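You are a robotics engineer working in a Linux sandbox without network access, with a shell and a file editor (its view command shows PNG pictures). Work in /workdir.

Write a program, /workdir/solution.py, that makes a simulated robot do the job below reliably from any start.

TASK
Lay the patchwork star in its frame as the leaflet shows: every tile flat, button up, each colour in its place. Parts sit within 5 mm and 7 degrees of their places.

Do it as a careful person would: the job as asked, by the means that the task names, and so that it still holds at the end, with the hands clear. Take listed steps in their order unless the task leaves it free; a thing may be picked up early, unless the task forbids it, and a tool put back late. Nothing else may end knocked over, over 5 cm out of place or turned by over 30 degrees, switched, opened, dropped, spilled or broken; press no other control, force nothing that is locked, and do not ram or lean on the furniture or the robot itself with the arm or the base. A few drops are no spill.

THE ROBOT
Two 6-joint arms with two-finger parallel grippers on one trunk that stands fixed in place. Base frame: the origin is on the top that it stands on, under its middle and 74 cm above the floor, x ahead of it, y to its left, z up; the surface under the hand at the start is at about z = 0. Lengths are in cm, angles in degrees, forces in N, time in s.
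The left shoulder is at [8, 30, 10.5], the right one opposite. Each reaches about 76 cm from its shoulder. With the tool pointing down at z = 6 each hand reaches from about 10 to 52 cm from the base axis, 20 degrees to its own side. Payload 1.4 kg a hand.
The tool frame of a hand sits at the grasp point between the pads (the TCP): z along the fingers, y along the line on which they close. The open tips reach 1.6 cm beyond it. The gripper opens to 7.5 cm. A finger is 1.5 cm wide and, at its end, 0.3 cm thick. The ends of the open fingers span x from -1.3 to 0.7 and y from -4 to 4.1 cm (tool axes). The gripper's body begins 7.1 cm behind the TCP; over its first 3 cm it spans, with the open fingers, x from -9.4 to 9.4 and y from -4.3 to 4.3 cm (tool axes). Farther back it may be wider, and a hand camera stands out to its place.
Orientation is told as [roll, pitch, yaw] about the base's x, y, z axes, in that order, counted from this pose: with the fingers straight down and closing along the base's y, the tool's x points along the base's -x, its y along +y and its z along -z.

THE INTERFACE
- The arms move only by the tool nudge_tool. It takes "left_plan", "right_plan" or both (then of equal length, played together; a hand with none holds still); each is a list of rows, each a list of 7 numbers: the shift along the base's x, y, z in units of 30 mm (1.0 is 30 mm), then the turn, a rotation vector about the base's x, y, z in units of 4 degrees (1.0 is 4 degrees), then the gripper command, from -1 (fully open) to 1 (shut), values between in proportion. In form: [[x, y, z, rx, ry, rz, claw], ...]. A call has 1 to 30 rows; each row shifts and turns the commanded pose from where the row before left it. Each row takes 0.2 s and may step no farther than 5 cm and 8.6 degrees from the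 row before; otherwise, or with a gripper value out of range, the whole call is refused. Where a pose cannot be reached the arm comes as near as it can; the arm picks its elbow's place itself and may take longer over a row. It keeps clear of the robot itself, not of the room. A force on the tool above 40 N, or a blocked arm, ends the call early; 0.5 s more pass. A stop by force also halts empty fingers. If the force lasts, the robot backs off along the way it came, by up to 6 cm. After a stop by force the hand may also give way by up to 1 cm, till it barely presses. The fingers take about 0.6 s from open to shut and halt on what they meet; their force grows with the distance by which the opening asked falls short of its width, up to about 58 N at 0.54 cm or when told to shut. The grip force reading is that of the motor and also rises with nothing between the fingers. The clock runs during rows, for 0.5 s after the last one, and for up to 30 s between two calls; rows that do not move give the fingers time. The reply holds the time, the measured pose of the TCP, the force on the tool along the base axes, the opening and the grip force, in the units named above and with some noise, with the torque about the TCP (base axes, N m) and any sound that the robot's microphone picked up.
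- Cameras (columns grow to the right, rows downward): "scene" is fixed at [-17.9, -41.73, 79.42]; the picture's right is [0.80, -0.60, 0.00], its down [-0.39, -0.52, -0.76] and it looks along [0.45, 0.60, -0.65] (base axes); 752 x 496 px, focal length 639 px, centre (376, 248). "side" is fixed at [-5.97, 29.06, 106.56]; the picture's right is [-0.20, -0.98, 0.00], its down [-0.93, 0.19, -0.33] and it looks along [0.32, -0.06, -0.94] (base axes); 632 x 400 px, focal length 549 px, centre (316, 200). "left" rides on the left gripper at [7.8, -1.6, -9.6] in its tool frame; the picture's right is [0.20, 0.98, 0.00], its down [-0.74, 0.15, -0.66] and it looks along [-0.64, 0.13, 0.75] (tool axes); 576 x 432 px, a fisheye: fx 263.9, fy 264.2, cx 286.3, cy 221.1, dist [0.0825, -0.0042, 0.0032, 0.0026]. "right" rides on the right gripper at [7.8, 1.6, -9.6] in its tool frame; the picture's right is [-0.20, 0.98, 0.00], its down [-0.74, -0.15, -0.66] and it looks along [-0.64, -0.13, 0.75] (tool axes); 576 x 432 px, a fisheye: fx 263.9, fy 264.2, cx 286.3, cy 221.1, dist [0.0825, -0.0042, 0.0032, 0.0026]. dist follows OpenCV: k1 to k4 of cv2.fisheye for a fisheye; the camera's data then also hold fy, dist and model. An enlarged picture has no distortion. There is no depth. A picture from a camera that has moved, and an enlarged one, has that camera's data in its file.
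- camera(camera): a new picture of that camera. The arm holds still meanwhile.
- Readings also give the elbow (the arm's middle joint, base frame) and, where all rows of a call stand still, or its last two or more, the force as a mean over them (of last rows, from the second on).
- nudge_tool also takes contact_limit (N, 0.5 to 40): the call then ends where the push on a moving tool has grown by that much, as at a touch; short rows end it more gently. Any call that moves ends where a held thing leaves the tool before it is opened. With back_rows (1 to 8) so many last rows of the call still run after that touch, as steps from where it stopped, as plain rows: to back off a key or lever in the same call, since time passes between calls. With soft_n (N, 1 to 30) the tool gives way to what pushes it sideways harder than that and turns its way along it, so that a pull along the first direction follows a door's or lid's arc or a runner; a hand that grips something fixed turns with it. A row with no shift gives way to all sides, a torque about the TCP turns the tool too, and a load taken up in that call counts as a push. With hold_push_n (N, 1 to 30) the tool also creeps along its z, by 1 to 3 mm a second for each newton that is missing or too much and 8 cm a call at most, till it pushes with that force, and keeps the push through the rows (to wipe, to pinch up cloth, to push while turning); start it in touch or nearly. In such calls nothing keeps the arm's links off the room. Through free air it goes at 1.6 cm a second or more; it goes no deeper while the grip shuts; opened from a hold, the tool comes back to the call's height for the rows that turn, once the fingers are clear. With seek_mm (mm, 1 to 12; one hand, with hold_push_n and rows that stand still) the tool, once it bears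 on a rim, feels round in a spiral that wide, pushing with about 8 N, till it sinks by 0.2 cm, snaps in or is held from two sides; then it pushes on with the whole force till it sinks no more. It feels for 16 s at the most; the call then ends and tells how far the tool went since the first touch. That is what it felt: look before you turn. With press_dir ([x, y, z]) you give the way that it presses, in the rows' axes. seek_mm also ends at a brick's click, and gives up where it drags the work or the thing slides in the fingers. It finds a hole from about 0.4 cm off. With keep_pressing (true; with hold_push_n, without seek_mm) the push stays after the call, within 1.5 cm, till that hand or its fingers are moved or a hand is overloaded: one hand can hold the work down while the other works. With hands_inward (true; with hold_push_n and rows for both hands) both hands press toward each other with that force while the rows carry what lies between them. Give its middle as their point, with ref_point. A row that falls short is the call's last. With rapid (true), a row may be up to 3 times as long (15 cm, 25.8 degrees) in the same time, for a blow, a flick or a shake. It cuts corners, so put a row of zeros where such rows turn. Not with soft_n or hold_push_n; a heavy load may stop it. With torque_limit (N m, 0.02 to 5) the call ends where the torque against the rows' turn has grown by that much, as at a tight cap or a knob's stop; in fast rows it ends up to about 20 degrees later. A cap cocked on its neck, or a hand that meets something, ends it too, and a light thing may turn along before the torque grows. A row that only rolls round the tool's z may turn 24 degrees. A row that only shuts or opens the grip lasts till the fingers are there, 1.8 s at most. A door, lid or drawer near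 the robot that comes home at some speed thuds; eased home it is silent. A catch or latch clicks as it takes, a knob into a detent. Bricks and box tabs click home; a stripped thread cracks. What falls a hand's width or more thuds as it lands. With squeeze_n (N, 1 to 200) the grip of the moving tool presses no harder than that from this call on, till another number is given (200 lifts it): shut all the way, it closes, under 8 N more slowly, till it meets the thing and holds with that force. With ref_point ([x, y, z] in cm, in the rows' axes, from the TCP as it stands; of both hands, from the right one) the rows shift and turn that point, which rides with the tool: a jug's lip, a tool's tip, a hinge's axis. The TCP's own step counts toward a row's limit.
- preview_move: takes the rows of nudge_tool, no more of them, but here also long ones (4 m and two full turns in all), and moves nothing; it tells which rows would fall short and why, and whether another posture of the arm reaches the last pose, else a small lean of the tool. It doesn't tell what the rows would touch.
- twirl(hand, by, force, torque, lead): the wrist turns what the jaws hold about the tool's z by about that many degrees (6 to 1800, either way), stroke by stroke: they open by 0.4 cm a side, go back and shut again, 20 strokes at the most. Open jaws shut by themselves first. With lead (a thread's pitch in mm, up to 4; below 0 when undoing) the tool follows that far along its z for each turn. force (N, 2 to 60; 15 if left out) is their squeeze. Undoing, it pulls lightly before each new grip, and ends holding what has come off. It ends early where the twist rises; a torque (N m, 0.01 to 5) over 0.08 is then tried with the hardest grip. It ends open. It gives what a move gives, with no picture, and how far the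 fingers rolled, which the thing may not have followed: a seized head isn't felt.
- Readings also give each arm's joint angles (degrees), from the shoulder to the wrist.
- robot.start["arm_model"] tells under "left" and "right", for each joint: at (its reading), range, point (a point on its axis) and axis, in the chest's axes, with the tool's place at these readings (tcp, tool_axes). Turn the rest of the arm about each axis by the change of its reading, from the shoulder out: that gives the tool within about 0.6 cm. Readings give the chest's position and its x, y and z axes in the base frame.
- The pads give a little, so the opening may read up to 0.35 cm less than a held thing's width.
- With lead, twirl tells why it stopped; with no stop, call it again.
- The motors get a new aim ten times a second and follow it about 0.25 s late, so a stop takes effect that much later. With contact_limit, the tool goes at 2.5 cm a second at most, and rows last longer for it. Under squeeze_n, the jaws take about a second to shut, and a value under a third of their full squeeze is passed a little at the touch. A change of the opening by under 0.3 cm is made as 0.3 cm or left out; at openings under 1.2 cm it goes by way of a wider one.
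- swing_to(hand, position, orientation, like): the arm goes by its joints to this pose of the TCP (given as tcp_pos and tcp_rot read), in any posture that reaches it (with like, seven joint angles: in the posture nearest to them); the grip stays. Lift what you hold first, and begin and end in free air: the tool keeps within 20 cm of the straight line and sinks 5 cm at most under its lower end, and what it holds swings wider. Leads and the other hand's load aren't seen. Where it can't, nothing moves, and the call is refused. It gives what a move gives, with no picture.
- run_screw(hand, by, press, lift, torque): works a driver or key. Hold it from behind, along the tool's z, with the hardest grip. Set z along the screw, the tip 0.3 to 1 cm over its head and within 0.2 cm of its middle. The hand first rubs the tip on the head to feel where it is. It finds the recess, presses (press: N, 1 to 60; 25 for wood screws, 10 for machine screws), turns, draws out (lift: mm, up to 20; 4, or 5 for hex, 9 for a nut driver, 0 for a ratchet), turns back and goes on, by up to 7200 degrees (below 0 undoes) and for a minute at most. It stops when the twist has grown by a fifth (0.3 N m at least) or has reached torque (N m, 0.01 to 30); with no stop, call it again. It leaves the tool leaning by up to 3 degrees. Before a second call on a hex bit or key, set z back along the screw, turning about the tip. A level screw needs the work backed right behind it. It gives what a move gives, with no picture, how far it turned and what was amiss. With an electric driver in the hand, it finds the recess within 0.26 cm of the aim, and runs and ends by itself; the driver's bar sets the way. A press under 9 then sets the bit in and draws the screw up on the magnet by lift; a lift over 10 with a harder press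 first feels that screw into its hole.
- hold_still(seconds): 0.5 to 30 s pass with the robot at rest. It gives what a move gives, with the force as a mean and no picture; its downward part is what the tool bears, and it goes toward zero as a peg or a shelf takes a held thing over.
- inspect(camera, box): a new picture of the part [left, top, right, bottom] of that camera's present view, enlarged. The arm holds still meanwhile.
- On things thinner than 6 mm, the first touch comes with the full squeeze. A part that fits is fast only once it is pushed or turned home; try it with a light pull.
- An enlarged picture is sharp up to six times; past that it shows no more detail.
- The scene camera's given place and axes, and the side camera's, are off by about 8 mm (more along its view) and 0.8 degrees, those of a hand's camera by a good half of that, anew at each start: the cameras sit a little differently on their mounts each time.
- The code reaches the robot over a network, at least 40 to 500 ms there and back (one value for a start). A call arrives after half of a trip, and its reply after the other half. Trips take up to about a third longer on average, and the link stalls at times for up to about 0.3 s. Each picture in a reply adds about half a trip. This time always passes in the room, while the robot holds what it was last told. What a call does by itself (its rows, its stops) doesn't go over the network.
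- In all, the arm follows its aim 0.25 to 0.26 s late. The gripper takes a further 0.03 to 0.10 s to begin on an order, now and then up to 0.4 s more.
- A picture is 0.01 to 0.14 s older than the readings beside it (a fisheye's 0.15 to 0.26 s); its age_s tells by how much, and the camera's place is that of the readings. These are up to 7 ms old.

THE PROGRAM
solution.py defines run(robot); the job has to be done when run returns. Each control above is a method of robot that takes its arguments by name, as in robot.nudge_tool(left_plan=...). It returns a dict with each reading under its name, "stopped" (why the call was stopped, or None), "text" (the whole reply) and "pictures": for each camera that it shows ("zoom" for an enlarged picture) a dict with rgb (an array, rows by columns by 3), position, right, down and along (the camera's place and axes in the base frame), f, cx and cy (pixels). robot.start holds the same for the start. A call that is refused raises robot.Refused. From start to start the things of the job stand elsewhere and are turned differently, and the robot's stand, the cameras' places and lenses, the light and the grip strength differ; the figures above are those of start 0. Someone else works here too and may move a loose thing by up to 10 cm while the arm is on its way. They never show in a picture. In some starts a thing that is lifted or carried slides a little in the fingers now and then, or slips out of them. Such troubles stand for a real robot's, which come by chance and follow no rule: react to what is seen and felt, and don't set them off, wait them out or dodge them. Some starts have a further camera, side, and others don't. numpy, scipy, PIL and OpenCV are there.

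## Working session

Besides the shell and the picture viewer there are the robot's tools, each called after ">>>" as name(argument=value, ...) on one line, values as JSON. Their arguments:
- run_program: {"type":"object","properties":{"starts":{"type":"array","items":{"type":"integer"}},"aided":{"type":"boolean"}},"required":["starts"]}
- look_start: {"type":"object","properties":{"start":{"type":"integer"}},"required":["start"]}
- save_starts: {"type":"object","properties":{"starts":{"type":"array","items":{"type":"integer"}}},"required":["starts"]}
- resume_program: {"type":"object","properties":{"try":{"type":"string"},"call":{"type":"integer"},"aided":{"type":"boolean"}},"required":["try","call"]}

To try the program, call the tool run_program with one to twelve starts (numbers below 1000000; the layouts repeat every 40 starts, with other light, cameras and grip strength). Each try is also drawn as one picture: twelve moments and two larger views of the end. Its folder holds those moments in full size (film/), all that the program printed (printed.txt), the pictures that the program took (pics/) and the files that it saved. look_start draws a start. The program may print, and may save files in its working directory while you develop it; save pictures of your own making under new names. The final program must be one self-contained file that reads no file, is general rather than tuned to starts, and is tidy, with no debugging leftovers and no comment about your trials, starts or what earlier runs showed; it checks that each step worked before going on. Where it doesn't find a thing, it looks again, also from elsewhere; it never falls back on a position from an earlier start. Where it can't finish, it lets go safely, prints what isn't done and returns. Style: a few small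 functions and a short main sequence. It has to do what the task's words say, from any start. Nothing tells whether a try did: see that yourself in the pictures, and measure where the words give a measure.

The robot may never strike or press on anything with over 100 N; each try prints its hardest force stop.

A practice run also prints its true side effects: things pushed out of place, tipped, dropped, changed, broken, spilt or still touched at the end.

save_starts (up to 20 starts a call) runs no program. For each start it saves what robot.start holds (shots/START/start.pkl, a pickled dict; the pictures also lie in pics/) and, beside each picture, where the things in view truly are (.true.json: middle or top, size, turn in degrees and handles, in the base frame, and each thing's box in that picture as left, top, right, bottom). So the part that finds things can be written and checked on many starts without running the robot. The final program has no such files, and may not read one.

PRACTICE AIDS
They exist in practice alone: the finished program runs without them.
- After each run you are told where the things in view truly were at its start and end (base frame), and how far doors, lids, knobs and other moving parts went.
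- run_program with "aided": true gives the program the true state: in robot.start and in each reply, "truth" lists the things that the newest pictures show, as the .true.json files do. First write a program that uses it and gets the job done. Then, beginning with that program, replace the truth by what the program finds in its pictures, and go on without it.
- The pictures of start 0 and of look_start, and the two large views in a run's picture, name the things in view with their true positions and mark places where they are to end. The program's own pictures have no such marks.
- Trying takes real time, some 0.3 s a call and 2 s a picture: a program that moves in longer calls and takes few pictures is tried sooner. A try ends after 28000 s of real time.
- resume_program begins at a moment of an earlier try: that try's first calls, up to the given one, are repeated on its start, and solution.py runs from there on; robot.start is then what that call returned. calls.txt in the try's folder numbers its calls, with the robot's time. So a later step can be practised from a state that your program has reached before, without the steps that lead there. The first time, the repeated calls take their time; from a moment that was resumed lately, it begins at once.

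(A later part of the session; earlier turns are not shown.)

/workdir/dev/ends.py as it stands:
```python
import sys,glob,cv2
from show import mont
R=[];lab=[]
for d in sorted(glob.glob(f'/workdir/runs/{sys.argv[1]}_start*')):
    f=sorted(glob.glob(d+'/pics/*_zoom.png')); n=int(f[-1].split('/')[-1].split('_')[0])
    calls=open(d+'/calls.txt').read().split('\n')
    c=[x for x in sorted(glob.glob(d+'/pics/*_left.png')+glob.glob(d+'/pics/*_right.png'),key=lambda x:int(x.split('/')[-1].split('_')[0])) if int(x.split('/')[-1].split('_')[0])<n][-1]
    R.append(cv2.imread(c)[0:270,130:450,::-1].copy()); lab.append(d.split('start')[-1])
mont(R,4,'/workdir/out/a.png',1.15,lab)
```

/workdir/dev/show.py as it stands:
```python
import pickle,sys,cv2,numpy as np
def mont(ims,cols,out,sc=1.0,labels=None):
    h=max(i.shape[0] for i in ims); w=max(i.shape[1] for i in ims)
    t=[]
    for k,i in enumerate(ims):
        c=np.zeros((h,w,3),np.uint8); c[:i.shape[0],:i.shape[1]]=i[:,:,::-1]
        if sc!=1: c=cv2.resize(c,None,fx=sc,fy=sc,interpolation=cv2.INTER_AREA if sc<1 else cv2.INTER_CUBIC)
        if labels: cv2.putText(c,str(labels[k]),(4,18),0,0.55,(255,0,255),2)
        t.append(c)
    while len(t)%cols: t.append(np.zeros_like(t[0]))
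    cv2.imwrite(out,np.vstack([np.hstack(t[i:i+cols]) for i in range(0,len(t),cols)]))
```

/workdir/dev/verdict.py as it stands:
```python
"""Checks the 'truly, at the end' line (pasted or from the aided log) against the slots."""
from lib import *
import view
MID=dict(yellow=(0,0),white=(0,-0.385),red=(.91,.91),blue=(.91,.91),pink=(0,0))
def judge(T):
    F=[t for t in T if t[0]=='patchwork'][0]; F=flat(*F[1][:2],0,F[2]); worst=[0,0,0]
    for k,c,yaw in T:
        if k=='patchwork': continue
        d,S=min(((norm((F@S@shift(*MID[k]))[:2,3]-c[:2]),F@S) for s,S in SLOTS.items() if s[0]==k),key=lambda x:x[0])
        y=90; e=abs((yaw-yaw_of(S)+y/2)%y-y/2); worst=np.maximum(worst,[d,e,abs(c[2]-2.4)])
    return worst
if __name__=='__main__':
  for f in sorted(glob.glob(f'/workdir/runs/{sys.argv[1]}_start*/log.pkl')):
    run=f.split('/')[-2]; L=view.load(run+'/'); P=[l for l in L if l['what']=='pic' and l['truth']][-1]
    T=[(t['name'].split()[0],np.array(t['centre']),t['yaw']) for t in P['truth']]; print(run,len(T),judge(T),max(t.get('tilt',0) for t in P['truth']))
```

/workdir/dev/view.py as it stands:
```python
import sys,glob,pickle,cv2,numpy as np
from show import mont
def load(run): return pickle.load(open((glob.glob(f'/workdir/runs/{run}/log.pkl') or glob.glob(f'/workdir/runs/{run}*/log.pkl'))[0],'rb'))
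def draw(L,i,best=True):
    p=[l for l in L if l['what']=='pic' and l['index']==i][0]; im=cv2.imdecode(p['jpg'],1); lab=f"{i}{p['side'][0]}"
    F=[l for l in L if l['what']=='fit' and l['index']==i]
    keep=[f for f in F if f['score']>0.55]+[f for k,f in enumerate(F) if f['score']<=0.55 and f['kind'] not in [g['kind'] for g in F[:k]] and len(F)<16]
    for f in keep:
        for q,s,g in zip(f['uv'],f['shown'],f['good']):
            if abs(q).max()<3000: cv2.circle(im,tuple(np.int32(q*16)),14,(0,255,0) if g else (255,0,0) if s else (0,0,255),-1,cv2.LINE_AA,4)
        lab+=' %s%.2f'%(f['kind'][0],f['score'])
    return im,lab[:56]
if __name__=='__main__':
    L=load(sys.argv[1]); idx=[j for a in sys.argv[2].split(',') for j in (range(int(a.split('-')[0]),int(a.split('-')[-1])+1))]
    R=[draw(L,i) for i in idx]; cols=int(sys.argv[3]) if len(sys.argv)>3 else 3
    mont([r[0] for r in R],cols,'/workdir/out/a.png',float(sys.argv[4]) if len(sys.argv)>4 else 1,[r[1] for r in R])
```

>>> run_program(starts=[127,129,135,138,140,141,143,146,147,149,154,155])

```text
start 127: the program ran to its end; ended at 1086 s after 669 calls; force stops 0; side effects: none; picture: runs/022_start127/film.png
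truly, at the start (base frame, cm): patchwork frame middle [28.2, 28.6, 1.0], turned -97.0 degrees; pink centre tile middle [38.0, 55.0, 1.7], turned -87.0 degrees; red point tile middle [19.7, 8.6, 1.7], turned -177.0 degrees; red point tile middle [26.9, -6.6, 1.7], turned -94.0 degrees; red point tile middle [34.1, 1.0, 1.7], turned 2.0 degrees; red point tile middle [41.3, 8.6, 1.7], turned 88.0 degrees; blue point tile middle [19.7, 1.0, 1.7], turned -87.0 degrees; blue point tile middle [26.9, 8.6, 1.7], turned -4.0 degrees; blue point tile middle [34.1, -6.6, 1.7], turned 92.0 degrees; blue point tile middle [41.3, 1.0, 1.7], turned 178.0 degrees; white triangle tile middle [6.5, 55.3, 1.2], turned -149.0 degrees; white triangle tile middle [8.8, 46.9, 1.2], turned 173.0 degrees; white triangle tile middle [23.1, 61.1, 1.7], turned 170.0 degrees; white triangle tile middle [24.1, 50.6, 1.7], turned 137.0 degrees; yellow corner tile middle [2.4, 10.1, 1.2], turned -21.0 degrees; yellow corner tile middle [26.9, 1.0, 1.7], turned -94.0 degrees
truly, at the end (base frame, cm): patchwork frame middle [28.1, 28.4, 1.0], turned -97.0 degrees; pink centre tile middle [28.0, 28.5, 2.4], turned -97.0 degrees; red point tile middle [35.1, 30.0, 2.4], turned -97.0 degrees; red point tile middle [26.6, 35.5, 2.4], turned -6.0 degrees; red point tile middle [21.1, 26.9, 2.4], turned 83.0 degrees; red point tile middle [29.7, 21.5, 2.4], turned 173.0 degrees; blue point tile middle [34.6, 25.3, 2.4], turned -7.0 degrees; blue point tile middle [31.3, 34.9, 2.4], turned 83.0 degrees; blue point tile middle [25.0, 21.9, 2.4], turned -97.0 degrees; blue point tile middle [21.6, 31.5, 2.4], turned 173.0 degrees; white triangle tile middle [21.3, 29.2, 2.4], turned -97.0 degrees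; white triangle tile middle [27.2, 21.7, 2.4], turned -7.0 degrees; white triangle tile middle [29.0, 35.2, 2.4], turned 173.0 degrees; white triangle tile middle [34.9, 27.7, 2.4], turned 83.0 degrees; yellow corner tile middle [22.1, 36.0, 2.4], turned -97.0 degrees; yellow corner tile middle [20.5, 22.5, 2.4], turned -7.0 degrees
The star is laid.

start 129: the program ran to its end; ended at 1106 s after 622 calls; force stops 0; side effects: none; picture: runs/022_start129/film.png
truly, at the start (base frame, cm): patchwork frame middle [24.6, -2.5, 1.0], turned -83.0 degrees; pink centre tile middle [38.0, 25.0, 1.7], turned -87.0 degrees; red point tile middle [19.7, -21.4, 1.7], turned -177.0 degrees; red point tile middle [26.9, -36.6, 1.7], turned -94.0 degrees; red point tile middle [34.1, -29.0, 1.7], turned 2.0 degrees; red point tile middle [41.3, -21.4, 1.7], turned 88.0 degrees; blue point tile middle [19.7, -29.0, 1.7], turned -87.0 degrees; blue point tile middle [26.9, -21.4, 1.7], turned -4.0 degrees; blue point tile middle [34.1, -36.6, 1.7], turned 92.0 degrees; blue point tile middle [41.3, -29.0, 1.7], turned 178.0 degrees; white triangle tile middle [20.0, 31.0, 1.7], turned -87.0 degrees; white triangle tile middle [26.0, 21.6, 1.7], turned 179.0 degrees; white triangle tile middle [27.5, 31.0, 1.7], turned -88.0 degrees; white triangle tile middle [5.9, 13.1, 1.2], turned 68.0 degrees; yellow corner tile middle [19.7, -36.6, 1.7], turned -87.0 degrees; yellow corner tile middle [26.9, -29.0, 1.7], turned -94.0 degrees
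truly, at the end (base frame, cm): patchwork frame middle [24.4, -2.7, 1.0], turned -82.0 degrees; pink centre tile middle [24.5, -2.6, 2.4], turned -172.0 degrees; red point tile middle [30.9, 0.5, 2.4], turned -82.0 degrees; red point tile middle [21.1, 3.8, 2.4], turned 7.0 degrees; red point tile middle [17.9, -5.9, 2.4], turned 98.0 degrees; red point tile middle [27.6, -9.2, 2.4], turned -172.0 degrees; blue point tile middle [31.5, -4.1, 2.4], turned 8.0 degrees; blue point tile middle [25.8, 4.4, 2.4], turned 97.0 degrees; blue point tile middle [17.3, -1.2, 2.4], turned -173.0 degrees; blue point tile middle [22.9, -9.8, 2.4], turned -83.0 degrees; white triangle tile middle [23.4, 4.0, 2.4], turned -172.0 degrees; white triangle tile middle [31.2, -1.9, 2.4], turned 98.0 degrees; white triangle tile middle [17.7, -3.7, 2.4], turned -82.0 degrees; white triangle tile middle [25.3, -9.5, 2.4], turned 8.0 degrees; yellow corner tile middle [32.0, -8.6, 2.4], turned 8.0 degrees; yellow corner tile middle [18.5, -10.3, 2.4], turned 8.0 degrees
The star is laid.

start 135: the program ran to its end; ended at 1121 s after 704 calls; force stops 0; side effects: none; picture: runs/022_start135/film.png
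truly, at the start (base frame, cm): patchwork frame middle [31.7, 3.3, 1.0], turned -87.0 degrees; pink centre tile middle [43.0, 30.0, 1.7], turned -87.0 degrees; red point tile middle [24.7, -16.4, 1.7], turned -177.0 degrees; red point tile middle [31.9, -31.6, 1.7], turned -94.0 degrees; red point tile middle [39.1, -24.0, 1.7], turned 2.0 degrees; red point tile middle [46.3, -16.4, 1.7], turned 88.0 degrees; blue point tile middle [24.7, -24.0, 1.7], turned -87.0 degrees; blue point tile middle [31.9, -16.4, 1.7], turned -4.0 degrees; blue point tile middle [39.1, -31.6, 1.7], turned 92.0 degrees; blue point tile middle [46.3, -24.0, 1.7], turned 178.0 degrees; white triangle tile middle [15.9, 34.5, 1.2], turned -65.0 degrees; white triangle tile middle [28.1, 25.1, 1.7], turned 117.0 degrees; white triangle tile middle [32.5, 36.0, 1.7], turned -88.0 degrees; white triangle tile middle [14.2, 20.6, 1.2], turned -70.0 degrees; yellow corner tile middle [9.4, -12.4, 1.2], turned 31.0 degrees; yellow corner tile middle [31.9, -24.0, 1.7], turned -94.0 degrees
truly, at the end (base frame, cm): patchwork frame middle [31.7, 3.3, 1.0], turned -88.0 degrees; pink centre tile middle [31.8, 3.3, 2.4], turned -87.0 degrees; red point tile middle [34.2, -3.5, 2.4], turned -177.0 degrees; red point tile middle [38.4, 5.7, 2.4], turned -88.0 degrees; red point tile middle [29.0, 9.9, 2.4], turned 3.0 degrees; red point tile middle [25.0, 0.6, 2.4], turned 92.0 degrees; blue point tile middle [29.6, -3.7, 2.4], turned -88.0 degrees; blue point tile middle [38.6, 1.2, 2.4], turned 2.0 degrees; blue point tile middle [33.6, 10.2, 2.4], turned 92.0 degrees; blue point tile middle [24.8, 5.2, 2.4], turned -177.0 degrees; white triangle tile middle [31.9, -3.6, 2.4], turned 2.0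 degrees; white triangle tile middle [38.5, 3.4, 2.4], turned 92.0 degrees; white triangle tile middle [31.3, 10.1, 2.4], turned -178.0 degrees; white triangle tile middle [24.9, 2.8, 2.4], turned -88.0 degrees; yellow corner tile middle [38.2, 10.3, 2.4], turned 93.0 degrees; yellow corner tile middle [25.2, -3.8, 2.4], turned -88.0 degrees
The star is laid.

start 138: the program ran to its end; ended at 1205 s after 716 calls; force stops 0; side effects: none; picture: runs/022_start138/film.png
truly, at the start (base frame, cm): patchwork frame middle [29.7, 12.0, 1.0], turned -87.0 degrees; pink centre tile middle [43.0, 40.0, 1.7], turned -87.0 degrees; red point tile middle [24.7, -6.4, 1.7], turned -177.0 degrees; red point tile middle [31.9, -21.6, 1.7], turned -94.0 degrees; red point tile middle [39.1, -14.0, 1.7], turned 2.0 degrees; red point tile middle [46.3, -6.4, 1.7], turned 88.0 degrees; blue point tile middle [24.7, -14.0, 1.7], turned -87.0 degrees; blue point tile middle [31.9, -6.4, 1.7], turned -4.0 degrees; blue point tile middle [39.1, -21.6, 1.7], turned 92.0 degrees; blue point tile middle [46.3, -14.0, 1.7], turned 178.0 degrees; white triangle tile middle [12.7, 41.7, 1.2], turned -68.0 degrees; white triangle tile middle [22.6, 34.0, 1.7], turned 95.0 degrees; white triangle tile middle [28.8, 47.5, 1.7], turned 104.0 degrees; white triangle tile middle [32.5, 34.0, 1.7], turned -92.0 degrees; yellow corner tile middle [12.0, -5.8, 1.2], turned 6.0 degrees; yellow corner tile middle [31.9, -14.0, 1.7], turned -94.0 degrees
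truly, at the end (base frame, cm): patchwork frame middle [29.9, 11.9, 1.0], turned -87.0 degrees; pink centre tile middle [30.0, 11.9, 2.4], turned -176.0 degrees; red point tile middle [36.6, 14.7, 2.4], turned -86.0 degrees; red point tile middle [27.2, 18.6, 2.4], turned 3.0 degrees; red point tile middle [23.3, 9.1, 2.4], turned 93.0 degrees; red point tile middle [32.7, 5.2, 2.4], turned -176.0 degrees; blue point tile middle [31.9, 18.9, 2.4], turned 94.0 degrees; blue point tile middle [36.9, 10.1, 2.4], turned 3.0 degrees; blue point tile middle [22.9, 13.8, 2.4], turned -177.0 degrees; blue point tile middle [27.9, 5.1, 2.4], turned -86.0 degrees; white triangle tile middle [29.4, 18.7, 2.4], turned -177.0 degrees; white triangle tile middle [36.7, 12.3, 2.4], turned 93.0 degrees; white triangle tile middle [30.4, 5.1, 2.4], turned 3.0 degrees; white triangle tile middle [23.1, 11.4, 2.4], turned -87.0 degrees; yellow corner tile middle [22.7, 18.3, 2.4], turned 93.0 degrees; yellow corner tile middle [37.1, 5.5, 2.4], turned -87.0 degrees
The star is laid.

start 140: the program ran to its end; ended at 1179 s after 835 calls; force stops 0; side effects: none; picture: runs/022_start140/film.png
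truly, at the start (base frame, cm): patchwork frame middle [30.0, 3.2, 1.0], turned -98.0 degrees; pink centre tile middle [43.0, 30.0, 1.7], turned -87.0 degrees; red point tile middle [24.7, -16.4, 1.7], turned -177.0 degrees; red point tile middle [31.9, -31.6, 1.7], turned -94.0 degrees; red point tile middle [39.1, -24.0, 1.7], turned 2.0 degrees; red point tile middle [46.3, -16.4, 1.7], turned 88.0 degrees; blue point tile middle [24.7, -24.0, 1.7], turned -87.0 degrees; blue point tile middle [31.9, -16.4, 1.7], turned -4.0 degrees; blue point tile middle [39.1, -31.6, 1.7], turned 92.0 degrees; blue point tile middle [46.3, -24.0, 1.7], turned 178.0 degrees; white triangle tile middle [25.0, 36.0, 1.7], turned -87.0 degrees; white triangle tile middle [25.0, 24.0, 1.7], turned -94.0 degrees; white triangle tile middle [32.5, 36.0, 1.7], turned -88.0 degrees; white triangle tile middle [32.5, 24.0, 1.7], turned -92.0 degrees; yellow corner tile middle [11.2, -16.9, 1.2], turned -38.0 degrees; yellow corner tile middle [31.9, -24.0, 1.7], turned -94.0 degrees
truly, at the end (base frame, cm): patchwork frame middle [30.0, 3.2, 1.0], turned -99.0 degrees; pink centre tile middle [30.2, 3.3, 2.4], turned -99.0 degrees; red point tile middle [37.1, 4.5, 2.4], turned -99.0 degrees; red point tile middle [28.8, 10.3, 2.4], turned -8.0 degrees; red point tile middle [22.9, 1.9, 2.4], turned 82.0 degrees; red point tile middle [31.4, -3.7, 2.4], turned 172.0 degrees; blue point tile middle [36.4, -0.1, 2.4], turned -9.0 degrees; blue point tile middle [33.4, 9.6, 2.4], turned 81.0 degrees; blue point tile middle [23.8, 6.6, 2.4], turned 171.0 degrees; blue point tile middle [26.7, -3.0, 2.4], turned -99.0 degrees; white triangle tile middle [36.7, 2.0, 2.4], turned 81.0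 degrees; white triangle tile middle [29.1, -3.5, 2.4], turned -9.0 degrees; white triangle tile middle [31.1, 9.9, 2.4], turned 171.0 degrees; white triangle tile middle [23.3, 4.3, 2.4], turned -99.0 degrees; yellow corner tile middle [37.8, 8.9, 2.4], turned -99.0 degrees; yellow corner tile middle [22.3, -2.5, 2.4], turned -9.0 degrees
The star is laid.

start 141: the program ran to its end; ended at 1130 s after 711 calls; force stops 0; side effects: none; picture: runs/022_start141/film.png
truly, at the start (base frame, cm): patchwork frame middle [34.0, 22.6, 1.0], turned 90.0 degrees; pink centre tile middle [43.0, 50.0, 1.7], turned -87.0 degrees; red point tile middle [24.7, 3.6, 1.7], turned -177.0 degrees; red point tile middle [31.9, -11.6, 1.7], turned -94.0 degrees; red point tile middle [39.1, -4.0, 1.7], turned 2.0 degrees; red point tile middle [46.3, 3.6, 1.7], turned 88.0 degrees; blue point tile middle [24.7, -4.0, 1.7], turned -87.0 degrees; blue point tile middle [31.9, 3.6, 1.7], turned -4.0 degrees; blue point tile middle [39.1, -11.6, 1.7], turned 92.0 degrees; blue point tile middle [46.3, -4.0, 1.7], turned 178.0 degrees; white triangle tile middle [14.6, 54.8, 1.2], turned -141.0 degrees; white triangle tile middle [25.0, 44.0, 1.7], turned -94.0 degrees; white triangle tile middle [32.5, 56.0, 1.7], turned -88.0 degrees; white triangle tile middle [35.1, 39.4, 1.7], turned 153.0 degrees; yellow corner tile middle [8.1, 6.6, 1.2], turned -164.0 degrees; yellow corner tile middle [31.9, -4.0, 1.7], turned -94.0 degrees
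truly, at the end (base frame, cm): patchwork frame middle [34.0, 22.7, 1.0], turned 90.0 degrees; pink centre tile middle [34.1, 22.8, 2.4], turned -180.0 degrees; red point tile middle [36.2, 15.9, 2.4], turned 180.0 degrees; red point tile middle [31.8, 29.5, 2.4], turned 0.0 degrees; red point tile middle [40.8, 24.9, 2.4], turned -90.0 degrees; red point tile middle [27.2, 20.5, 2.4], turned 90.0 degrees; blue point tile middle [31.6, 15.9, 2.4], turned -90.0 degrees; blue point tile middle [40.8, 20.5, 2.4], turned 0.0 degrees; blue point tile middle [36.4, 29.5, 2.4], turned 90.0 degrees; blue point tile middle [27.2, 25.0, 2.4], turned 180.0 degrees; white triangle tile middle [40.8, 22.7, 2.4], turned 90.0 degrees; white triangle tile middle [27.2, 22.8, 2.4], turned -90.0 degrees; white triangle tile middle [34.1, 29.5, 2.4], turned 180.0 degrees; white triangle tile middle [34.0, 15.9, 2.4], turned 0.0 degrees; yellow corner tile middle [27.2, 15.9, 2.4], turned 180.0 degrees; yellow corner tile middle [27.2, 29.5, 2.4], turned 0.0 degrees
The star is laid.

start 143: the program ran to its end; ended at 1278 s after 761 calls; force stops 0; side effects: none; picture: runs/022_start143/film.png
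truly, at the start (base frame, cm): patchwork frame middle [29.6, 7.8, 1.0], turned -82.0 degrees; pink centre tile middle [43.0, 35.0, 1.7], turned -87.0 degrees; red point tile middle [24.7, -11.4, 1.7], turned -177.0 degrees; red point tile middle [31.9, -26.6, 1.7], turned -94.0 degrees; red point tile middle [39.1, -19.0, 1.7], turned 2.0 degrees; red point tile middle [46.3, -11.4, 1.7], turned 88.0 degrees; blue point tile middle [24.7, -19.0, 1.7], turned -87.0 degrees; blue point tile middle [31.9, -11.4, 1.7], turned -4.0 degrees; blue point tile middle [39.1, -26.6, 1.7], turned 92.0 degrees; blue point tile middle [46.3, -19.0, 1.7], turned 178.0 degrees; white triangle tile middle [13.2, 38.4, 1.2], turned 83.0 degrees; white triangle tile middle [25.0, 29.0, 1.7], turned -94.0 degrees; white triangle tile middle [32.5, 41.0, 1.7], turned -88.0 degrees; white triangle tile middle [32.5, 29.0, 1.7], turned -92.0 degrees; yellow corner tile middle [7.4, -12.8, 1.2], turned -84.0 degrees; yellow corner tile middle [31.9, -19.0, 1.7], turned -94.0 degrees
truly, at the end (base frame, cm): patchwork frame middle [29.6, 7.8, 1.0], turned -82.0 degrees; pink centre tile middle [29.7, 8.0, 2.4], turned -172.0 degrees; red point tile middle [36.0, 11.0, 2.4], turned -83.0 degrees; red point tile middle [26.4, 14.3, 2.4], turned 8.0 degrees; red point tile middle [23.2, 4.6, 2.4], turned 98.0 degrees; red point tile middle [32.7, 1.3, 2.4], turned -172.0 degrees; blue point tile middle [36.6, 6.4, 2.4], turned 8.0 degrees; blue point tile middle [30.8, 14.9, 2.4], turned 97.0 degrees; blue point tile middle [22.6, 9.3, 2.4], turned -172.0 degrees; blue point tile middle [28.1, 0.8, 2.4], turned -82.0 degrees; white triangle tile middle [30.5, 1.1, 2.4], turned 8.0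 degrees; white triangle tile middle [22.9, 6.8, 2.4], turned -83.0 degrees; white triangle tile middle [36.4, 8.7, 2.4], turned 98.0 degrees; white triangle tile middle [28.6, 14.6, 2.4], turned -172.0 degrees; yellow corner tile middle [35.4, 15.5, 2.4], turned 8.0 degrees; yellow corner tile middle [23.7, 0.2, 2.4], turned -82.0 degrees
The star is laid.

start 146: the program ran to its end; ended at 1016 s after 643 calls; force stops 0; side effects: none; picture: runs/022_start146/film.png
truly, at the start (base frame, cm): patchwork frame middle [29.7, 12.6, 1.0], turned -88.0 degrees; pink centre tile middle [43.0, 40.0, 1.7], turned -87.0 degrees; red point tile middle [24.7, -6.4, 1.7], turned -177.0 degrees; red point tile middle [31.9, -21.6, 1.7], turned -94.0 degrees; red point tile middle [39.1, -14.0, 1.7], turned 2.0 degrees; red point tile middle [46.3, -6.4, 1.7], turned 88.0 degrees; blue point tile middle [24.7, -14.0, 1.7], turned -87.0 degrees; blue point tile middle [31.9, -6.4, 1.7], turned -4.0 degrees; blue point tile middle [39.1, -21.6, 1.7], turned 92.0 degrees; blue point tile middle [46.3, -14.0, 1.7], turned 178.0 degrees; white triangle tile middle [11.3, 46.8, 1.2], turned 0.0 degrees; white triangle tile middle [25.0, 34.0, 1.7], turned -94.0 degrees; white triangle tile middle [31.0, 47.9, 1.7], turned -135.0 degrees; white triangle tile middle [32.5, 34.0, 1.7], turned -92.0 degrees; yellow corner tile middle [10.0, -3.2, 1.2], turned -141.0 degrees; yellow corner tile middle [31.9, -14.0, 1.7], turned -94.0 degrees
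truly, at the end (base frame, cm): patchwork frame middle [29.6, 12.6, 1.0], turned -88.0 degrees; pink centre tile middle [29.7, 12.7, 2.4], turned -177.0 degrees; red point tile middle [36.3, 15.3, 2.4], turned -87.0 degrees; red point tile middle [27.2, 19.3, 2.4], turned 2.0 degrees; red point tile middle [22.9, 10.0, 2.4], turned 92.0 degrees; red point tile middle [32.1, 6.0, 2.4], turned -178.0 degrees; blue point tile middle [31.7, 19.5, 2.4], turned 92.0 degrees; blue point tile middle [36.6, 10.5, 2.4], turned 2.0 degrees; blue point tile middle [22.7, 14.6, 2.4], turned -179.0 degrees; blue point tile middle [27.5, 5.9, 2.4], turned -88.0 degrees; white triangle tile middle [29.8, 5.8, 2.4], turned 3.0 degrees; white triangle tile middle [29.5, 19.4, 2.4], turned -178.0 degrees; white triangle tile middle [36.4, 12.8, 2.4], turned 92.0 degrees; white triangle tile middle [22.8, 12.2, 2.4], turned -88.0 degrees; yellow corner tile middle [36.1, 19.7, 2.4], turned -88.0 degrees; yellow corner tile middle [36.7, 6.1, 2.4], turned -88.0 degrees
The star is laid.

start 147: the program ran to its end; ended at 1161 s after 903 calls; force stops 0; side effects: none; picture: runs/022_start147/film.png
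truly, at the start (base frame, cm): patchwork frame middle [24.8, 27.5, 1.0], turned -95.0 degrees; pink centre tile middle [38.0, 55.0, 1.7], turned -87.0 degrees; red point tile middle [19.7, 8.6, 1.7], turned -177.0 degrees; red point tile middle [26.9, -6.6, 1.7], turned -94.0 degrees; red point tile middle [34.1, 1.0, 1.7], turned 2.0 degrees; red point tile middle [41.3, 8.6, 1.7], turned 88.0 degrees; blue point tile middle [19.7, 1.0, 1.7], turned -87.0 degrees; blue point tile middle [26.9, 8.6, 1.7], turned -4.0 degrees; blue point tile middle [34.1, -6.6, 1.7], turned 92.0 degrees; blue point tile middle [41.3, 1.0, 1.7], turned 178.0 degrees; white triangle tile middle [6.7, 60.3, 1.2], turned -139.0 degrees; white triangle tile middle [8.5, 44.1, 1.2], turned -7.0 degrees; white triangle tile middle [27.5, 61.0, 1.7], turned -88.0 degrees; white triangle tile middle [27.5, 49.0, 1.7], turned -92.0 degrees; yellow corner tile middle [19.7, -6.6, 1.7], turned -87.0 degrees; yellow corner tile middle [26.9, 1.0, 1.7], turned -94.0 degrees
truly, at the end (base frame, cm): patchwork frame middle [24.8, 27.5, 1.0], turned -95.0 degrees; pink centre tile middle [24.7, 27.6, 2.4], turned -95.0 degrees; red point tile middle [31.8, 29.2, 2.4], turned -95.0 degrees; red point tile middle [23.0, 34.5, 2.4], turned -5.0 degrees; red point tile middle [17.8, 25.8, 2.4], turned 85.0 degrees; red point tile middle [26.3, 20.5, 2.4], turned 175.0 degrees; blue point tile middle [21.9, 20.9, 2.4], turned -95.0 degrees; blue point tile middle [31.4, 24.6, 2.4], turned -5.0 degrees; blue point tile middle [27.7, 34.1, 2.4], turned 85.0 degrees; blue point tile middle [18.2, 30.4, 2.4], turned 175.0 degrees; white triangle tile middle [31.6, 26.9, 2.4], turned 85.0 degrees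; white triangle tile middle [24.1, 20.7, 2.4], turned -5.0 degrees; white triangle tile middle [25.4, 34.3, 2.4], turned 175.0 degrees; white triangle tile middle [18.0, 28.1, 2.4], turned -95.0 degrees; yellow corner tile middle [17.5, 21.3, 2.4], turned -5.0 degrees; yellow corner tile middle [32.2, 33.6, 2.4], turned -5.0 degrees
The star is laid.

start 149: the program ran to its end; ended at 1203 s after 693 calls; force stops 0; side effects: none; picture: runs/022_start149/film.png
truly, at the start (base frame, cm): patchwork frame middle [27.1, -16.9, 1.0], turned 82.0 degrees; pink centre tile middle [43.0, 10.0, 1.7], turned -87.0 degrees; red point tile middle [24.7, -36.4, 1.7], turned -177.0 degrees; red point tile middle [31.9, -51.6, 1.7], turned -94.0 degrees; red point tile middle [39.1, -44.0, 1.7], turned 2.0 degrees; red point tile middle [46.3, -36.4, 1.7], turned 88.0 degrees; blue point tile middle [24.7, -44.0, 1.7], turned -87.0 degrees; blue point tile middle [31.9, -36.4, 1.7], turned -4.0 degrees; blue point tile middle [39.1, -51.6, 1.7], turned 92.0 degrees; blue point tile middle [46.3, -44.0, 1.7], turned 178.0 degrees; white triangle tile middle [7.9, 9.6, 1.2], turned -158.0 degrees; white triangle tile middle [25.0, 4.0, 1.7], turned -94.0 degrees; white triangle tile middle [33.7, 17.4, 1.7], turned -104.0 degrees; white triangle tile middle [36.4, 0.7, 1.7], turned -174.0 degrees; yellow corner tile middle [24.7, -51.6, 1.7], turned -87.0 degrees; yellow corner tile middle [31.9, -44.0, 1.7], turned -94.0 degrees
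truly, at the end (base frame, cm): patchwork frame middle [27.0, -16.9, 1.0], turned 82.0 degrees; pink centre tile middle [26.9, -16.8, 2.4], turned -98.0 degrees; red point tile middle [34.1, -15.5, 2.4], turned -98.0 degrees; red point tile middle [25.7, -9.9, 2.4], turned -8.0 degrees; red point tile middle [19.9, -18.1, 2.4], turned 82.0 degrees; red point tile middle [28.1, -24.0, 2.4], turned 172.0 degrees; blue point tile middle [33.5, -20.0, 2.4], turned -8.0 degrees; blue point tile middle [30.3, -10.5, 2.4], turned 82.0 degrees; blue point tile middle [20.5, -13.6, 2.4], turned 171.0 degrees; blue point tile middle [23.7, -23.4, 2.4], turned -98.0 degrees; white triangle tile middle [33.8, -17.8, 2.4], turned 82.0 degrees; white triangle tile middle [20.3, -15.9, 2.4], turned -98.0 degrees; white triangle tile middle [27.9, -10.2, 2.4], turned 172.0 degrees; white triangle tile middle [25.9, -23.7, 2.4], turned -8.0 degrees; yellow corner tile middle [34.7, -11.1, 2.4], turned -8.0 degrees; yellow corner tile middle [21.2, -9.2, 2.4], turned -8.0 degrees
The star is laid.

start 154: the program ran to its end; ended at 1058 s after 673 calls; force stops 0; side effects: none; picture: runs/022_start154/film.png
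truly, at the start (base frame, cm): patchwork frame middle [33.1, -16.5, 1.0], turned -87.0 degrees; pink centre tile middle [43.0, 10.0, 1.7], turned -87.0 degrees; red point tile middle [24.7, -36.4, 1.7], turned -177.0 degrees; red point tile middle [31.9, -51.6, 1.7], turned -94.0 degrees; red point tile middle [39.1, -44.0, 1.7], turned 2.0 degrees; red point tile middle [46.3, -36.4, 1.7], turned 88.0 degrees; blue point tile middle [24.7, -44.0, 1.7], turned -87.0 degrees; blue point tile middle [31.9, -36.4, 1.7], turned -4.0 degrees; blue point tile middle [39.1, -51.6, 1.7], turned 92.0 degrees; blue point tile middle [46.3, -44.0, 1.7], turned 178.0 degrees; white triangle tile middle [12.3, 13.4, 1.2], turned -146.0 degrees; white triangle tile middle [10.9, -0.6, 1.2], turned -44.0 degrees; white triangle tile middle [27.4, 16.6, 1.7], turned -157.0 degrees; white triangle tile middle [26.0, 1.6, 1.7], turned -19.0 degrees; yellow corner tile middle [24.7, -51.6, 1.7], turned -87.0 degrees; yellow corner tile middle [31.9, -44.0, 1.7], turned -94.0 degrees
truly, at the end (base frame, cm): patchwork frame middle [32.8, -16.5, 1.0], turned -87.0 degrees; pink centre tile middle [32.8, -16.4, 2.4], turned -177.0 degrees; red point tile middle [39.5, -13.7, 2.4], turned -87.0 degrees; red point tile middle [30.1, -9.8, 2.4], turned 3.0 degrees; red point tile middle [26.1, -19.2, 2.4], turned 93.0 degrees; red point tile middle [35.3, -23.2, 2.4], turned -177.0 degrees; blue point tile middle [39.7, -18.4, 2.4], turned 3.0 degrees; blue point tile middle [34.6, -9.5, 2.4], turned 93.0 degrees; blue point tile middle [25.8, -14.6, 2.4], turned -177.0 degrees; blue point tile middle [30.8, -23.4, 2.4], turned -87.0 degrees; white triangle tile middle [39.6, -16.0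, 2.4], turned 93.0 degrees; white triangle tile middle [26.0, -16.9, 2.4], turned -87.0 degrees; white triangle tile middle [32.3, -9.7, 2.4], turned -177.0 degrees; white triangle tile middle [33.1, -23.3, 2.4], turned 3.0 degrees; yellow corner tile middle [39.2, -9.3, 2.4], turned 3.0 degrees; yellow corner tile middle [26.3, -23.6, 2.4], turned -87.0 degrees
The star is laid.

start 155: the program ran to its end; ended at 1150 s after 747 calls; force stops 0; side effects: none; picture: runs/022_start155/film.png
truly, at the start (base frame, cm): patchwork frame middle [30.1, -2.0, 1.0], turned -87.0 degrees; pink centre tile middle [38.0, 25.0, 1.7], turned -87.0 degrees; red point tile middle [19.7, -21.4, 1.7], turned -177.0 degrees; red point tile middle [26.9, -36.6, 1.7], turned -94.0 degrees; red point tile middle [34.1, -29.0, 1.7], turned 2.0 degrees; red point tile middle [41.3, -21.4, 1.7], turned 88.0 degrees; blue point tile middle [19.7, -29.0, 1.7], turned -87.0 degrees; blue point tile middle [26.9, -21.4, 1.7], turned -4.0 degrees; blue point tile middle [34.1, -36.6, 1.7], turned 92.0 degrees; blue point tile middle [41.3, -29.0, 1.7], turned 178.0 degrees; white triangle tile middle [17.6, 34.1, 1.7], turned 46.0 degrees; white triangle tile middle [20.0, 19.0, 1.7], turned -94.0 degrees; white triangle tile middle [3.7, 13.5, 1.2], turned 47.0 degrees; white triangle tile middle [27.5, 19.0, 1.7], turned -92.0 degrees; yellow corner tile middle [19.7, -36.6, 1.7], turned -87.0 degrees; yellow corner tile middle [26.9, -29.0, 1.7], turned -94.0 degrees
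truly, at the end (base frame, cm): patchwork frame middle [30.2, -2.1, 1.0], turned -87.0 degrees; pink centre tile middle [30.3, -2.0, 2.4], turned -177.0 degrees; red point tile middle [36.9, 0.6, 2.4], turned -87.0 degrees; red point tile middle [27.5, 4.6, 2.4], turned 3.0 degrees; red point tile middle [23.5, -4.8, 2.4], turned 93.0 degrees; red point tile middle [32.9, -8.8, 2.4], turned -177.0 degrees; blue point tile middle [37.1, -4.1, 2.4], turned 3.0 degrees; blue point tile middle [32.1, 4.9, 2.4], turned 93.0 degrees; blue point tile middle [23.3, -0.1, 2.4], turned -177.0 degrees; blue point tile middle [28.2, -9.0, 2.4], turned -87.0 degrees; white triangle tile middle [23.4, -2.4, 2.4], turned -87.0 degrees; white triangle tile middle [37.0, -1.7, 2.4], turned 93.0 degrees; white triangle tile middle [30.4, -8.9, 2.4], turned 3.0 degrees; white triangle tile middle [29.8, 4.7, 2.4], turned -177.0 degrees; yellow corner tile middle [37.3, -8.6, 2.4], turned 3.0 degrees; yellow corner tile middle [23.7, -9.2, 2.4], turned 3.0 degrees
The star is laid.
```

```bash
cd /workdir/dev; cat > v22.py <<'E'
from verdict import *
K=['patchwork','pink']+['red']*4+['blue']*4+['white']*4+['yellow']*2
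D={
127:"28.1 28.4 -97 28.0 28.5 -97 35.1 30.0 -97 26.6 35.5 -6 21.1 26.9 83 29.7 21.5 173 34.6 25.3 -7 31.3 34.9 83 25.0 21.9 -97 21.6 31.5 173 21.3 29.2 -97 27.2 21.7 -7 29.0 35.2 173 34.9 27.7 83 22.1 36.0 -97 20.5 22.5 -7",
129:"24.4 -2.7 -82 24.5 -2.6 -172 30.9 0.5 -82 21.1 3.8 7 17.9 -5.9 98 27.6 -9.2 -172 31.5 -4.1 8 25.8 4.4 97 17.3 -1.2 -173 22.9 -9.8 -83 23.4 4.0 -172 31.2 -1.9 98 17.7 -3.7 -82 25.3 -9.5 8 32.0 -8.6 8 18.5 -10.3 8",
135:"31.7 3.3 -88 31.8 3.3 -87 34.2 -3.5 -177 38.4 5.7 -88 29.0 9.9 3 25.0 0.6 92 29.6 -3.7 -88 38.6 1.2 2 33.6 10.2 92 24.8 5.2 -177 31.9 -3.6 2 38.5 3.4 92 31.3 10.1 -178 24.9 2.8 -88 38.2 10.3 93 25.2 -3.8 -88",
138:"29.9 11.9 -87 30.0 11.9 -176 36.6 14.7 -86 27.2 18.6 3 23.3 9.1 93 32.7 5.2 -176 31.9 18.9 94 36.9 10.1 3 22.9 13.8 -177 27.9 5.1 -86 29.4 18.7 -177 36.7 12.3 93 30.4 5.1 3 23.1 11.4 -87 22.7 18.3 93 37.1 5.5 -87",
140:"30.0 3.2 -99 30.2 3.3 -99 37.1 4.5 -99 28.8 10.3 -8 22.9 1.9 82 31.4 -3.7 172 36.4 -0.1 -9 33.4 9.6 81 23.8 6.6 171 26.7 -3.0 -99 36.7 2.0 81 29.1 -3.5 -9 31.1 9.9 171 23.3 4.3 -99 37.8 8.9 -99 22.3 -2.5 -9",
141:"34.0 22.7 90 34.1 22.8 -180 36.2 15.9 180 31.8 29.5 0 40.8 24.9 -90 27.2 20.5 90 31.6 15.9 -90 40.8 20.5 0 36.4 29.5 90 27.2 25.0 180 40.8 22.7 90 27.2 22.8 -90 34.1 29.5 180 34.0 15.9 0 27.2 15.9 180 27.2 29.5 0",
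143:"29.6 7.8 -82 29.7 8.0 -172 36.0 11.0 -83 26.4 14.3 8 23.2 4.6 98 32.7 1.3 -172 36.6 6.4 8 30.8 14.9 97 22.6 9.3 -172 28.1 0.8 -82 30.5 1.1 8 22.9 6.8 -83 36.4 8.7 98 28.6 14.6 -172 35.4 15.5 8 23.7 0.2 -82",
146:"29.6 12.6 -88 29.7 12.7 -177 36.3 15.3 -87 27.2 19.3 2 22.9 10.0 92 32.1 6.0 -178 31.7 19.5 92 36.6 10.5 2 22.7 14.6 -179 27.5 5.9 -88 29.8 5.8 3 29.5 19.4 -178 36.4 12.8 92 22.8 12.2 -88 36.1 19.7 -88 36.7 6.1 -88",
147:"24.8 27.5 -95 24.7 27.6 -95 31.8 29.2 -95 23.0 34.5 -5 17.8 25.8 85 26.3 20.5 175 21.9 20.9 -95 31.4 24.6 -5 27.7 34.1 85 18.2 30.4 175 31.6 26.9 85 24.1 20.7 -5 25.4 34.3 175 18.0 28.1 -95 17.5 21.3 -5 32.2 33.6 -5",
149:"27.0 -16.9 82 26.9 -16.8 -98 34.1 -15.5 -98 25.7 -9.9 -8 19.9 -18.1 82 28.1 -24.0 172 33.5 -20.0 -8 30.3 -10.5 82 20.5 -13.6 171 23.7 -23.4 -98 33.8 -17.8 82 20.3 -15.9 -98 27.9 -10.2 172 25.9 -23.7 -8 34.7 -11.1 -8 21.2 -9.2 -8",
154:"32.8 -16.5 -87 32.8 -16.4 -177 39.5 -13.7 -87 30.1 -9.8 3 26.1 -19.2 93 35.3 -23.2 -177 39.7 -18.4 3 34.6 -9.5 93 25.8 -14.6 -177 30.8 -23.4 -87 39.6 -16.0 93 26.0 -16.9 -87 32.3 -9.7 -177 33.1 -23.3 3 39.2 -9.3 3 26.3 -23.6 -87",
155:"30.2 -2.1 -87 30.3 -2.0 -177 36.9 0.6 -87 27.5 4.6 3 23.5 -4.8 93 32.9 -8.8 -177 37.1 -4.1 3 32.1 4.9 93 23.3 -0.1 -177 28.2 -9.0 -87 23.4 -2.4 -87 37.0 -1.7 93 30.4 -8.9 3 29.8 4.7 -177 37.3 -8.6 3 23.7 -9.2 3",
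}
def show(D):
    for s,t in D.items():
        a=np.array(t.split(),float).reshape(-1,3); print(s,len(a),judge([(k,np.r_[r[:2],2.4],r[2]) for k,r in zip(K,a)])[:2])
if __name__=='__main__': show(D)
E
python v22.py; python ends.py 022; cd ../runs; for d in 022_start*; do echo $d $(cut -d' ' -f4- $d/calls.txt | sort | uniq -c | tr -s ' \n' ' '); done; cut -d' ' -f4- 021_start37/calls.txt | sort | uniq -c
```

```text
127 16 [0.16 1.  ]
129 16 [0.22 1.  ]
135 16 [0.27 1.  ]
138 16 [0.21 1.  ]
140 16 [0.22 1.  ]
141 16 [0.14 0.  ]
143 16 [0.22 1.  ]
146 16 [0.21 1.  ]
147 16 [0.21 0.  ]
149 16 [0.26 1.  ]
154 16 [0.21 0.  ]
155 16 [0.17 0.  ]
022_start127 83 camera 111 inspect 383 nudge_tool 91 preview_move 1 swing_to
022_start129 82 camera 108 inspect 335 nudge_tool 96 preview_move 1 swing_to
022_start135 86 camera 111 inspect 385 nudge_tool 121 preview_move 1 swing_to
022_start138 92 camera 118 inspect 396 nudge_tool 110 preview_move
022_start140 92 camera 117 inspect 410 nudge_tool 216 preview_move
022_start141 92 camera 115 inspect 394 nudge_tool 110 preview_move
022_start143 86 camera 109 inspect 375 nudge_tool 190 preview_move 1 swing_to
022_start146 88 camera 109 inspect 348 nudge_tool 98 preview_move
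022_start147 84 camera 147 inspect 407 nudge_tool 264 preview_move 1 swing_to
022_start149 95 camera 108 inspect 386 nudge_tool 104 preview_move
022_start154 88 camera 107 inspect 376 nudge_tool 102 preview_move
022_start155 91 camera 120 inspect 379 nudge_tool 157 preview_move
     87 camera
    114 inspect
    416 nudge_tool
    111 preview_move
      1 swing_to
```

View /workdir/out/a.png

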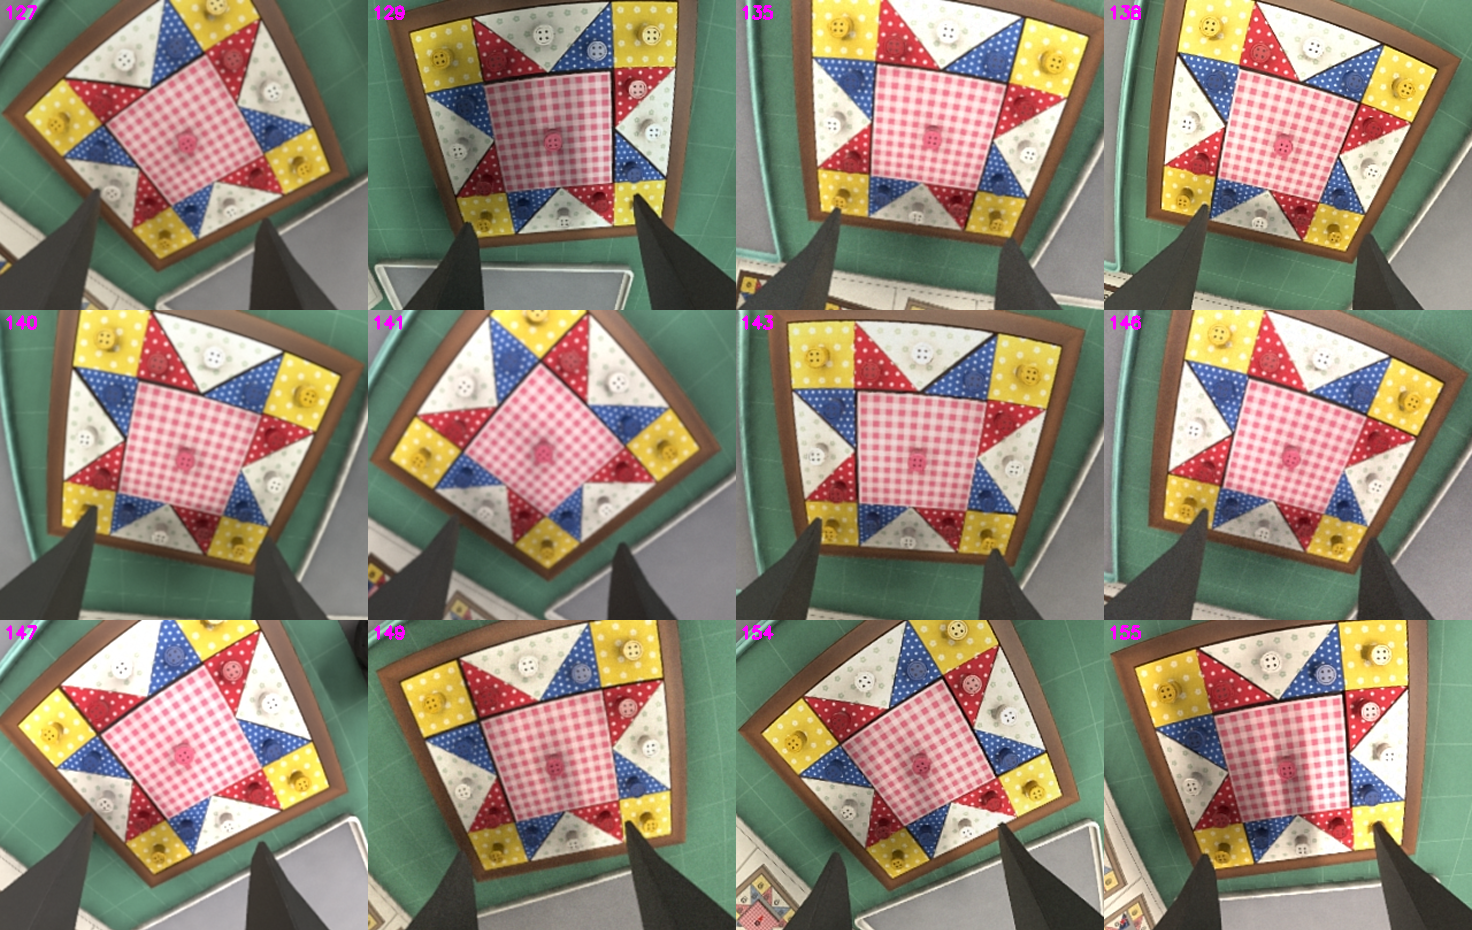

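```bash
cd /workdir/runs; for s in 127 129 135 143 147; do echo == $s; grep -B9 -A12 swing_to 022_start$s/calls.txt | grep -v preview | tr '\n' ';'; echo; done; ls 022_start127/pics | grep png | sed -n 1,30p | tr '\n' ' '; cat 022_start127/pics/$(ls 022_start127/pics | grep json | sed -n 20p)
```

```text
== 127
576 981.9 s nudge_tool;577 983.9 s nudge_tool;578 985.6 s nudge_tool;579 985.7 s inspect;580 987.3 s nudge_tool;581 988.8 s nudge_tool;582 991.8 s nudge_tool;583 994.5 s nudge_tool;584 995.7 s nudge_tool;585 996.6 s swing_to;586 997.6 s nudge_tool;587 999.3 s nudge_tool;588 1001.5 s nudge_tool;590 1004.8 s nudge_tool;591 1004.9 s camera;592 1008.6 s nudge_tool;595 1012.6 s nudge_tool;596 1012.7 s inspect;597 1016.1 s nudge_tool;
== 129
532 985.1 s nudge_tool;534 987.5 s nudge_tool;535 987.8 s inspect;536 989.8 s nudge_tool;537 991.4 s nudge_tool;538 994.4 s nudge_tool;539 997.0 s nudge_tool;540 998.4 s nudge_tool;541 999.4 s swing_to;542 1000.6 s nudge_tool;543 1002.3 s nudge_tool;544 1004.5 s nudge_tool;546 1007.2 s nudge_tool;547 1007.4 s camera;548 1011.8 s nudge_tool;551 1015.8 s nudge_tool;552 1016.0 s inspect;553 1019.4 s nudge_tool;
== 135
285 472.3 s nudge_tool;286 473.6 s nudge_tool;287 474.4 s swing_to;289 480.6 s nudge_tool;290 480.8 s camera;291 487.4 s nudge_tool;
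== 143
228 384.3 s nudge_tool;229 385.9 s nudge_tool;230 387.3 s nudge_tool;231 388.4 s swing_to;233 393.6 s nudge_tool;234 393.9 s camera;235 402.4 s nudge_tool;
== 147
751 1008.8 s nudge_tool;752 1010.4 s nudge_tool;753 1010.5 s inspect;754 1012.1 s nudge_tool;755 1013.5 s nudge_tool;756 1016.3 s nudge_tool;757 1019.1 s nudge_tool;758 1020.4 s nudge_tool;759 1021.2 s swing_to;760 1022.3 s nudge_tool;761 1023.9 s nudge_tool;762 1026.1 s nudge_tool;764 1029.5 s nudge_tool;765 1029.6 s camera;766 1034.0 s nudge_tool;769 1038.5 s nudge_tool;770 1038.7 s inspect;771 1041.9 s nudge_tool;
000_left.png 000_right.png 000_scene.png 000_side.png 006_left.png 014_right.png 020_left.png 027_zoom.png 032_zoom.png 040_zoom.png 041_left.png 044_left.png 051_zoom.png 052_left.png 055_zoom.png 056_left.png 058_zoom.png 059_left.png 064_left.png 069_zoom.png 074_zoom.png 084_zoom.png 085_left.png 088_left.png 093_zoom.png 094_left.png 097_zoom.png 098_left.png 102_left.png 108_zoom.png {"position": [25.79, 10.23, 17.44], "right": [0.2429, 0.9695, -0.0327], "down": [0.7076, -0.1539, 0.6897], "along": [0.6636, -0.1907, -0.7234], "f": 779.7, "cx": 288.8, "cy": 563.1, "age_s": 0.155}
```

```bash
cd /workdir/dev; cat > near.py <<'E'
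import sys,glob,cv2
from show import mont
R=[];lab=[]
for a in sys.argv[2:]:
    s,calls=a.split(':'); d=f'/workdir/runs/{sys.argv[1]}_start{s}'
    C=[l.split() for l in open(d+'/calls.txt') if l.split()[-1] in('camera','inspect')]
    P=sorted([f for f in glob.glob(d+'/pics/*.png') if '/000_' not in f],key=lambda x:int(x.split('/')[-1].split('_')[0]))
    assert len(C)==len(P)
    lo,hi=map(int,calls.split('-'))
    for c,f in zip(C,P):
        if lo<=int(c[0])<=hi: im=cv2.imread(f)[...,::-1]; R.append(cv2.resize(im,(int(im.shape[1]*300/im.shape[0]),300))); lab.append(f'{s} {c[0]}')
mont(R,4,'/workdir/out/a.png',1,lab)
E
python near.py 022 127:573-597 129:529-553 147:746-771; cd ../runs; grep -v preview 022_start147/calls.txt | awk '$1>770' | awk '{printf "%s:%s ",$1,substr($4,1,1)}'
```

```text
771:n 773:n 774:n 775:i 776:n 777:n 778:n 779:n 781:n 782:i 783:c 784:n 785:n 786:c 787:n 788:n 789:n 790:n 791:n 792:n 793:n 794:n 795:n 796:i 797:c 798:n 799:n 800:n 801:c 803:n 804:c 805:i 806:i 807:i 808:i 809:i 810:i 811:i 812:i 813:i 814:i 815:i 816:i 817:i 818:i 819:i 820:i 821:i 823:n 824:c 825:i 826:i 827:i 828:i 829:i 830:i 831:i 832:i 833:i 834:i 835:i 836:i 837:i 838:i 839:i 840:i 841:n 844:n 845:i 846:n 848:n 849:n 850:n 851:i 852:n 853:n 854:c 855:n 856:i 857:c 858:n 859:n 860:n 861:c 863:n 864:c 865:i 866:i 867:i 868:i 869:i 870:i 871:i 872:i 873:i 874:i 875:i 876:i 877:i 878:i 879:i 880:i 881:i 883:n 884:c 885:i 886:i 887:i 888:i 889:i 890:i 891:i 892:i 893:i 894:i 895:i 896:i 897:i 898:i 899:i 900:i 901:i 903:n 
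```

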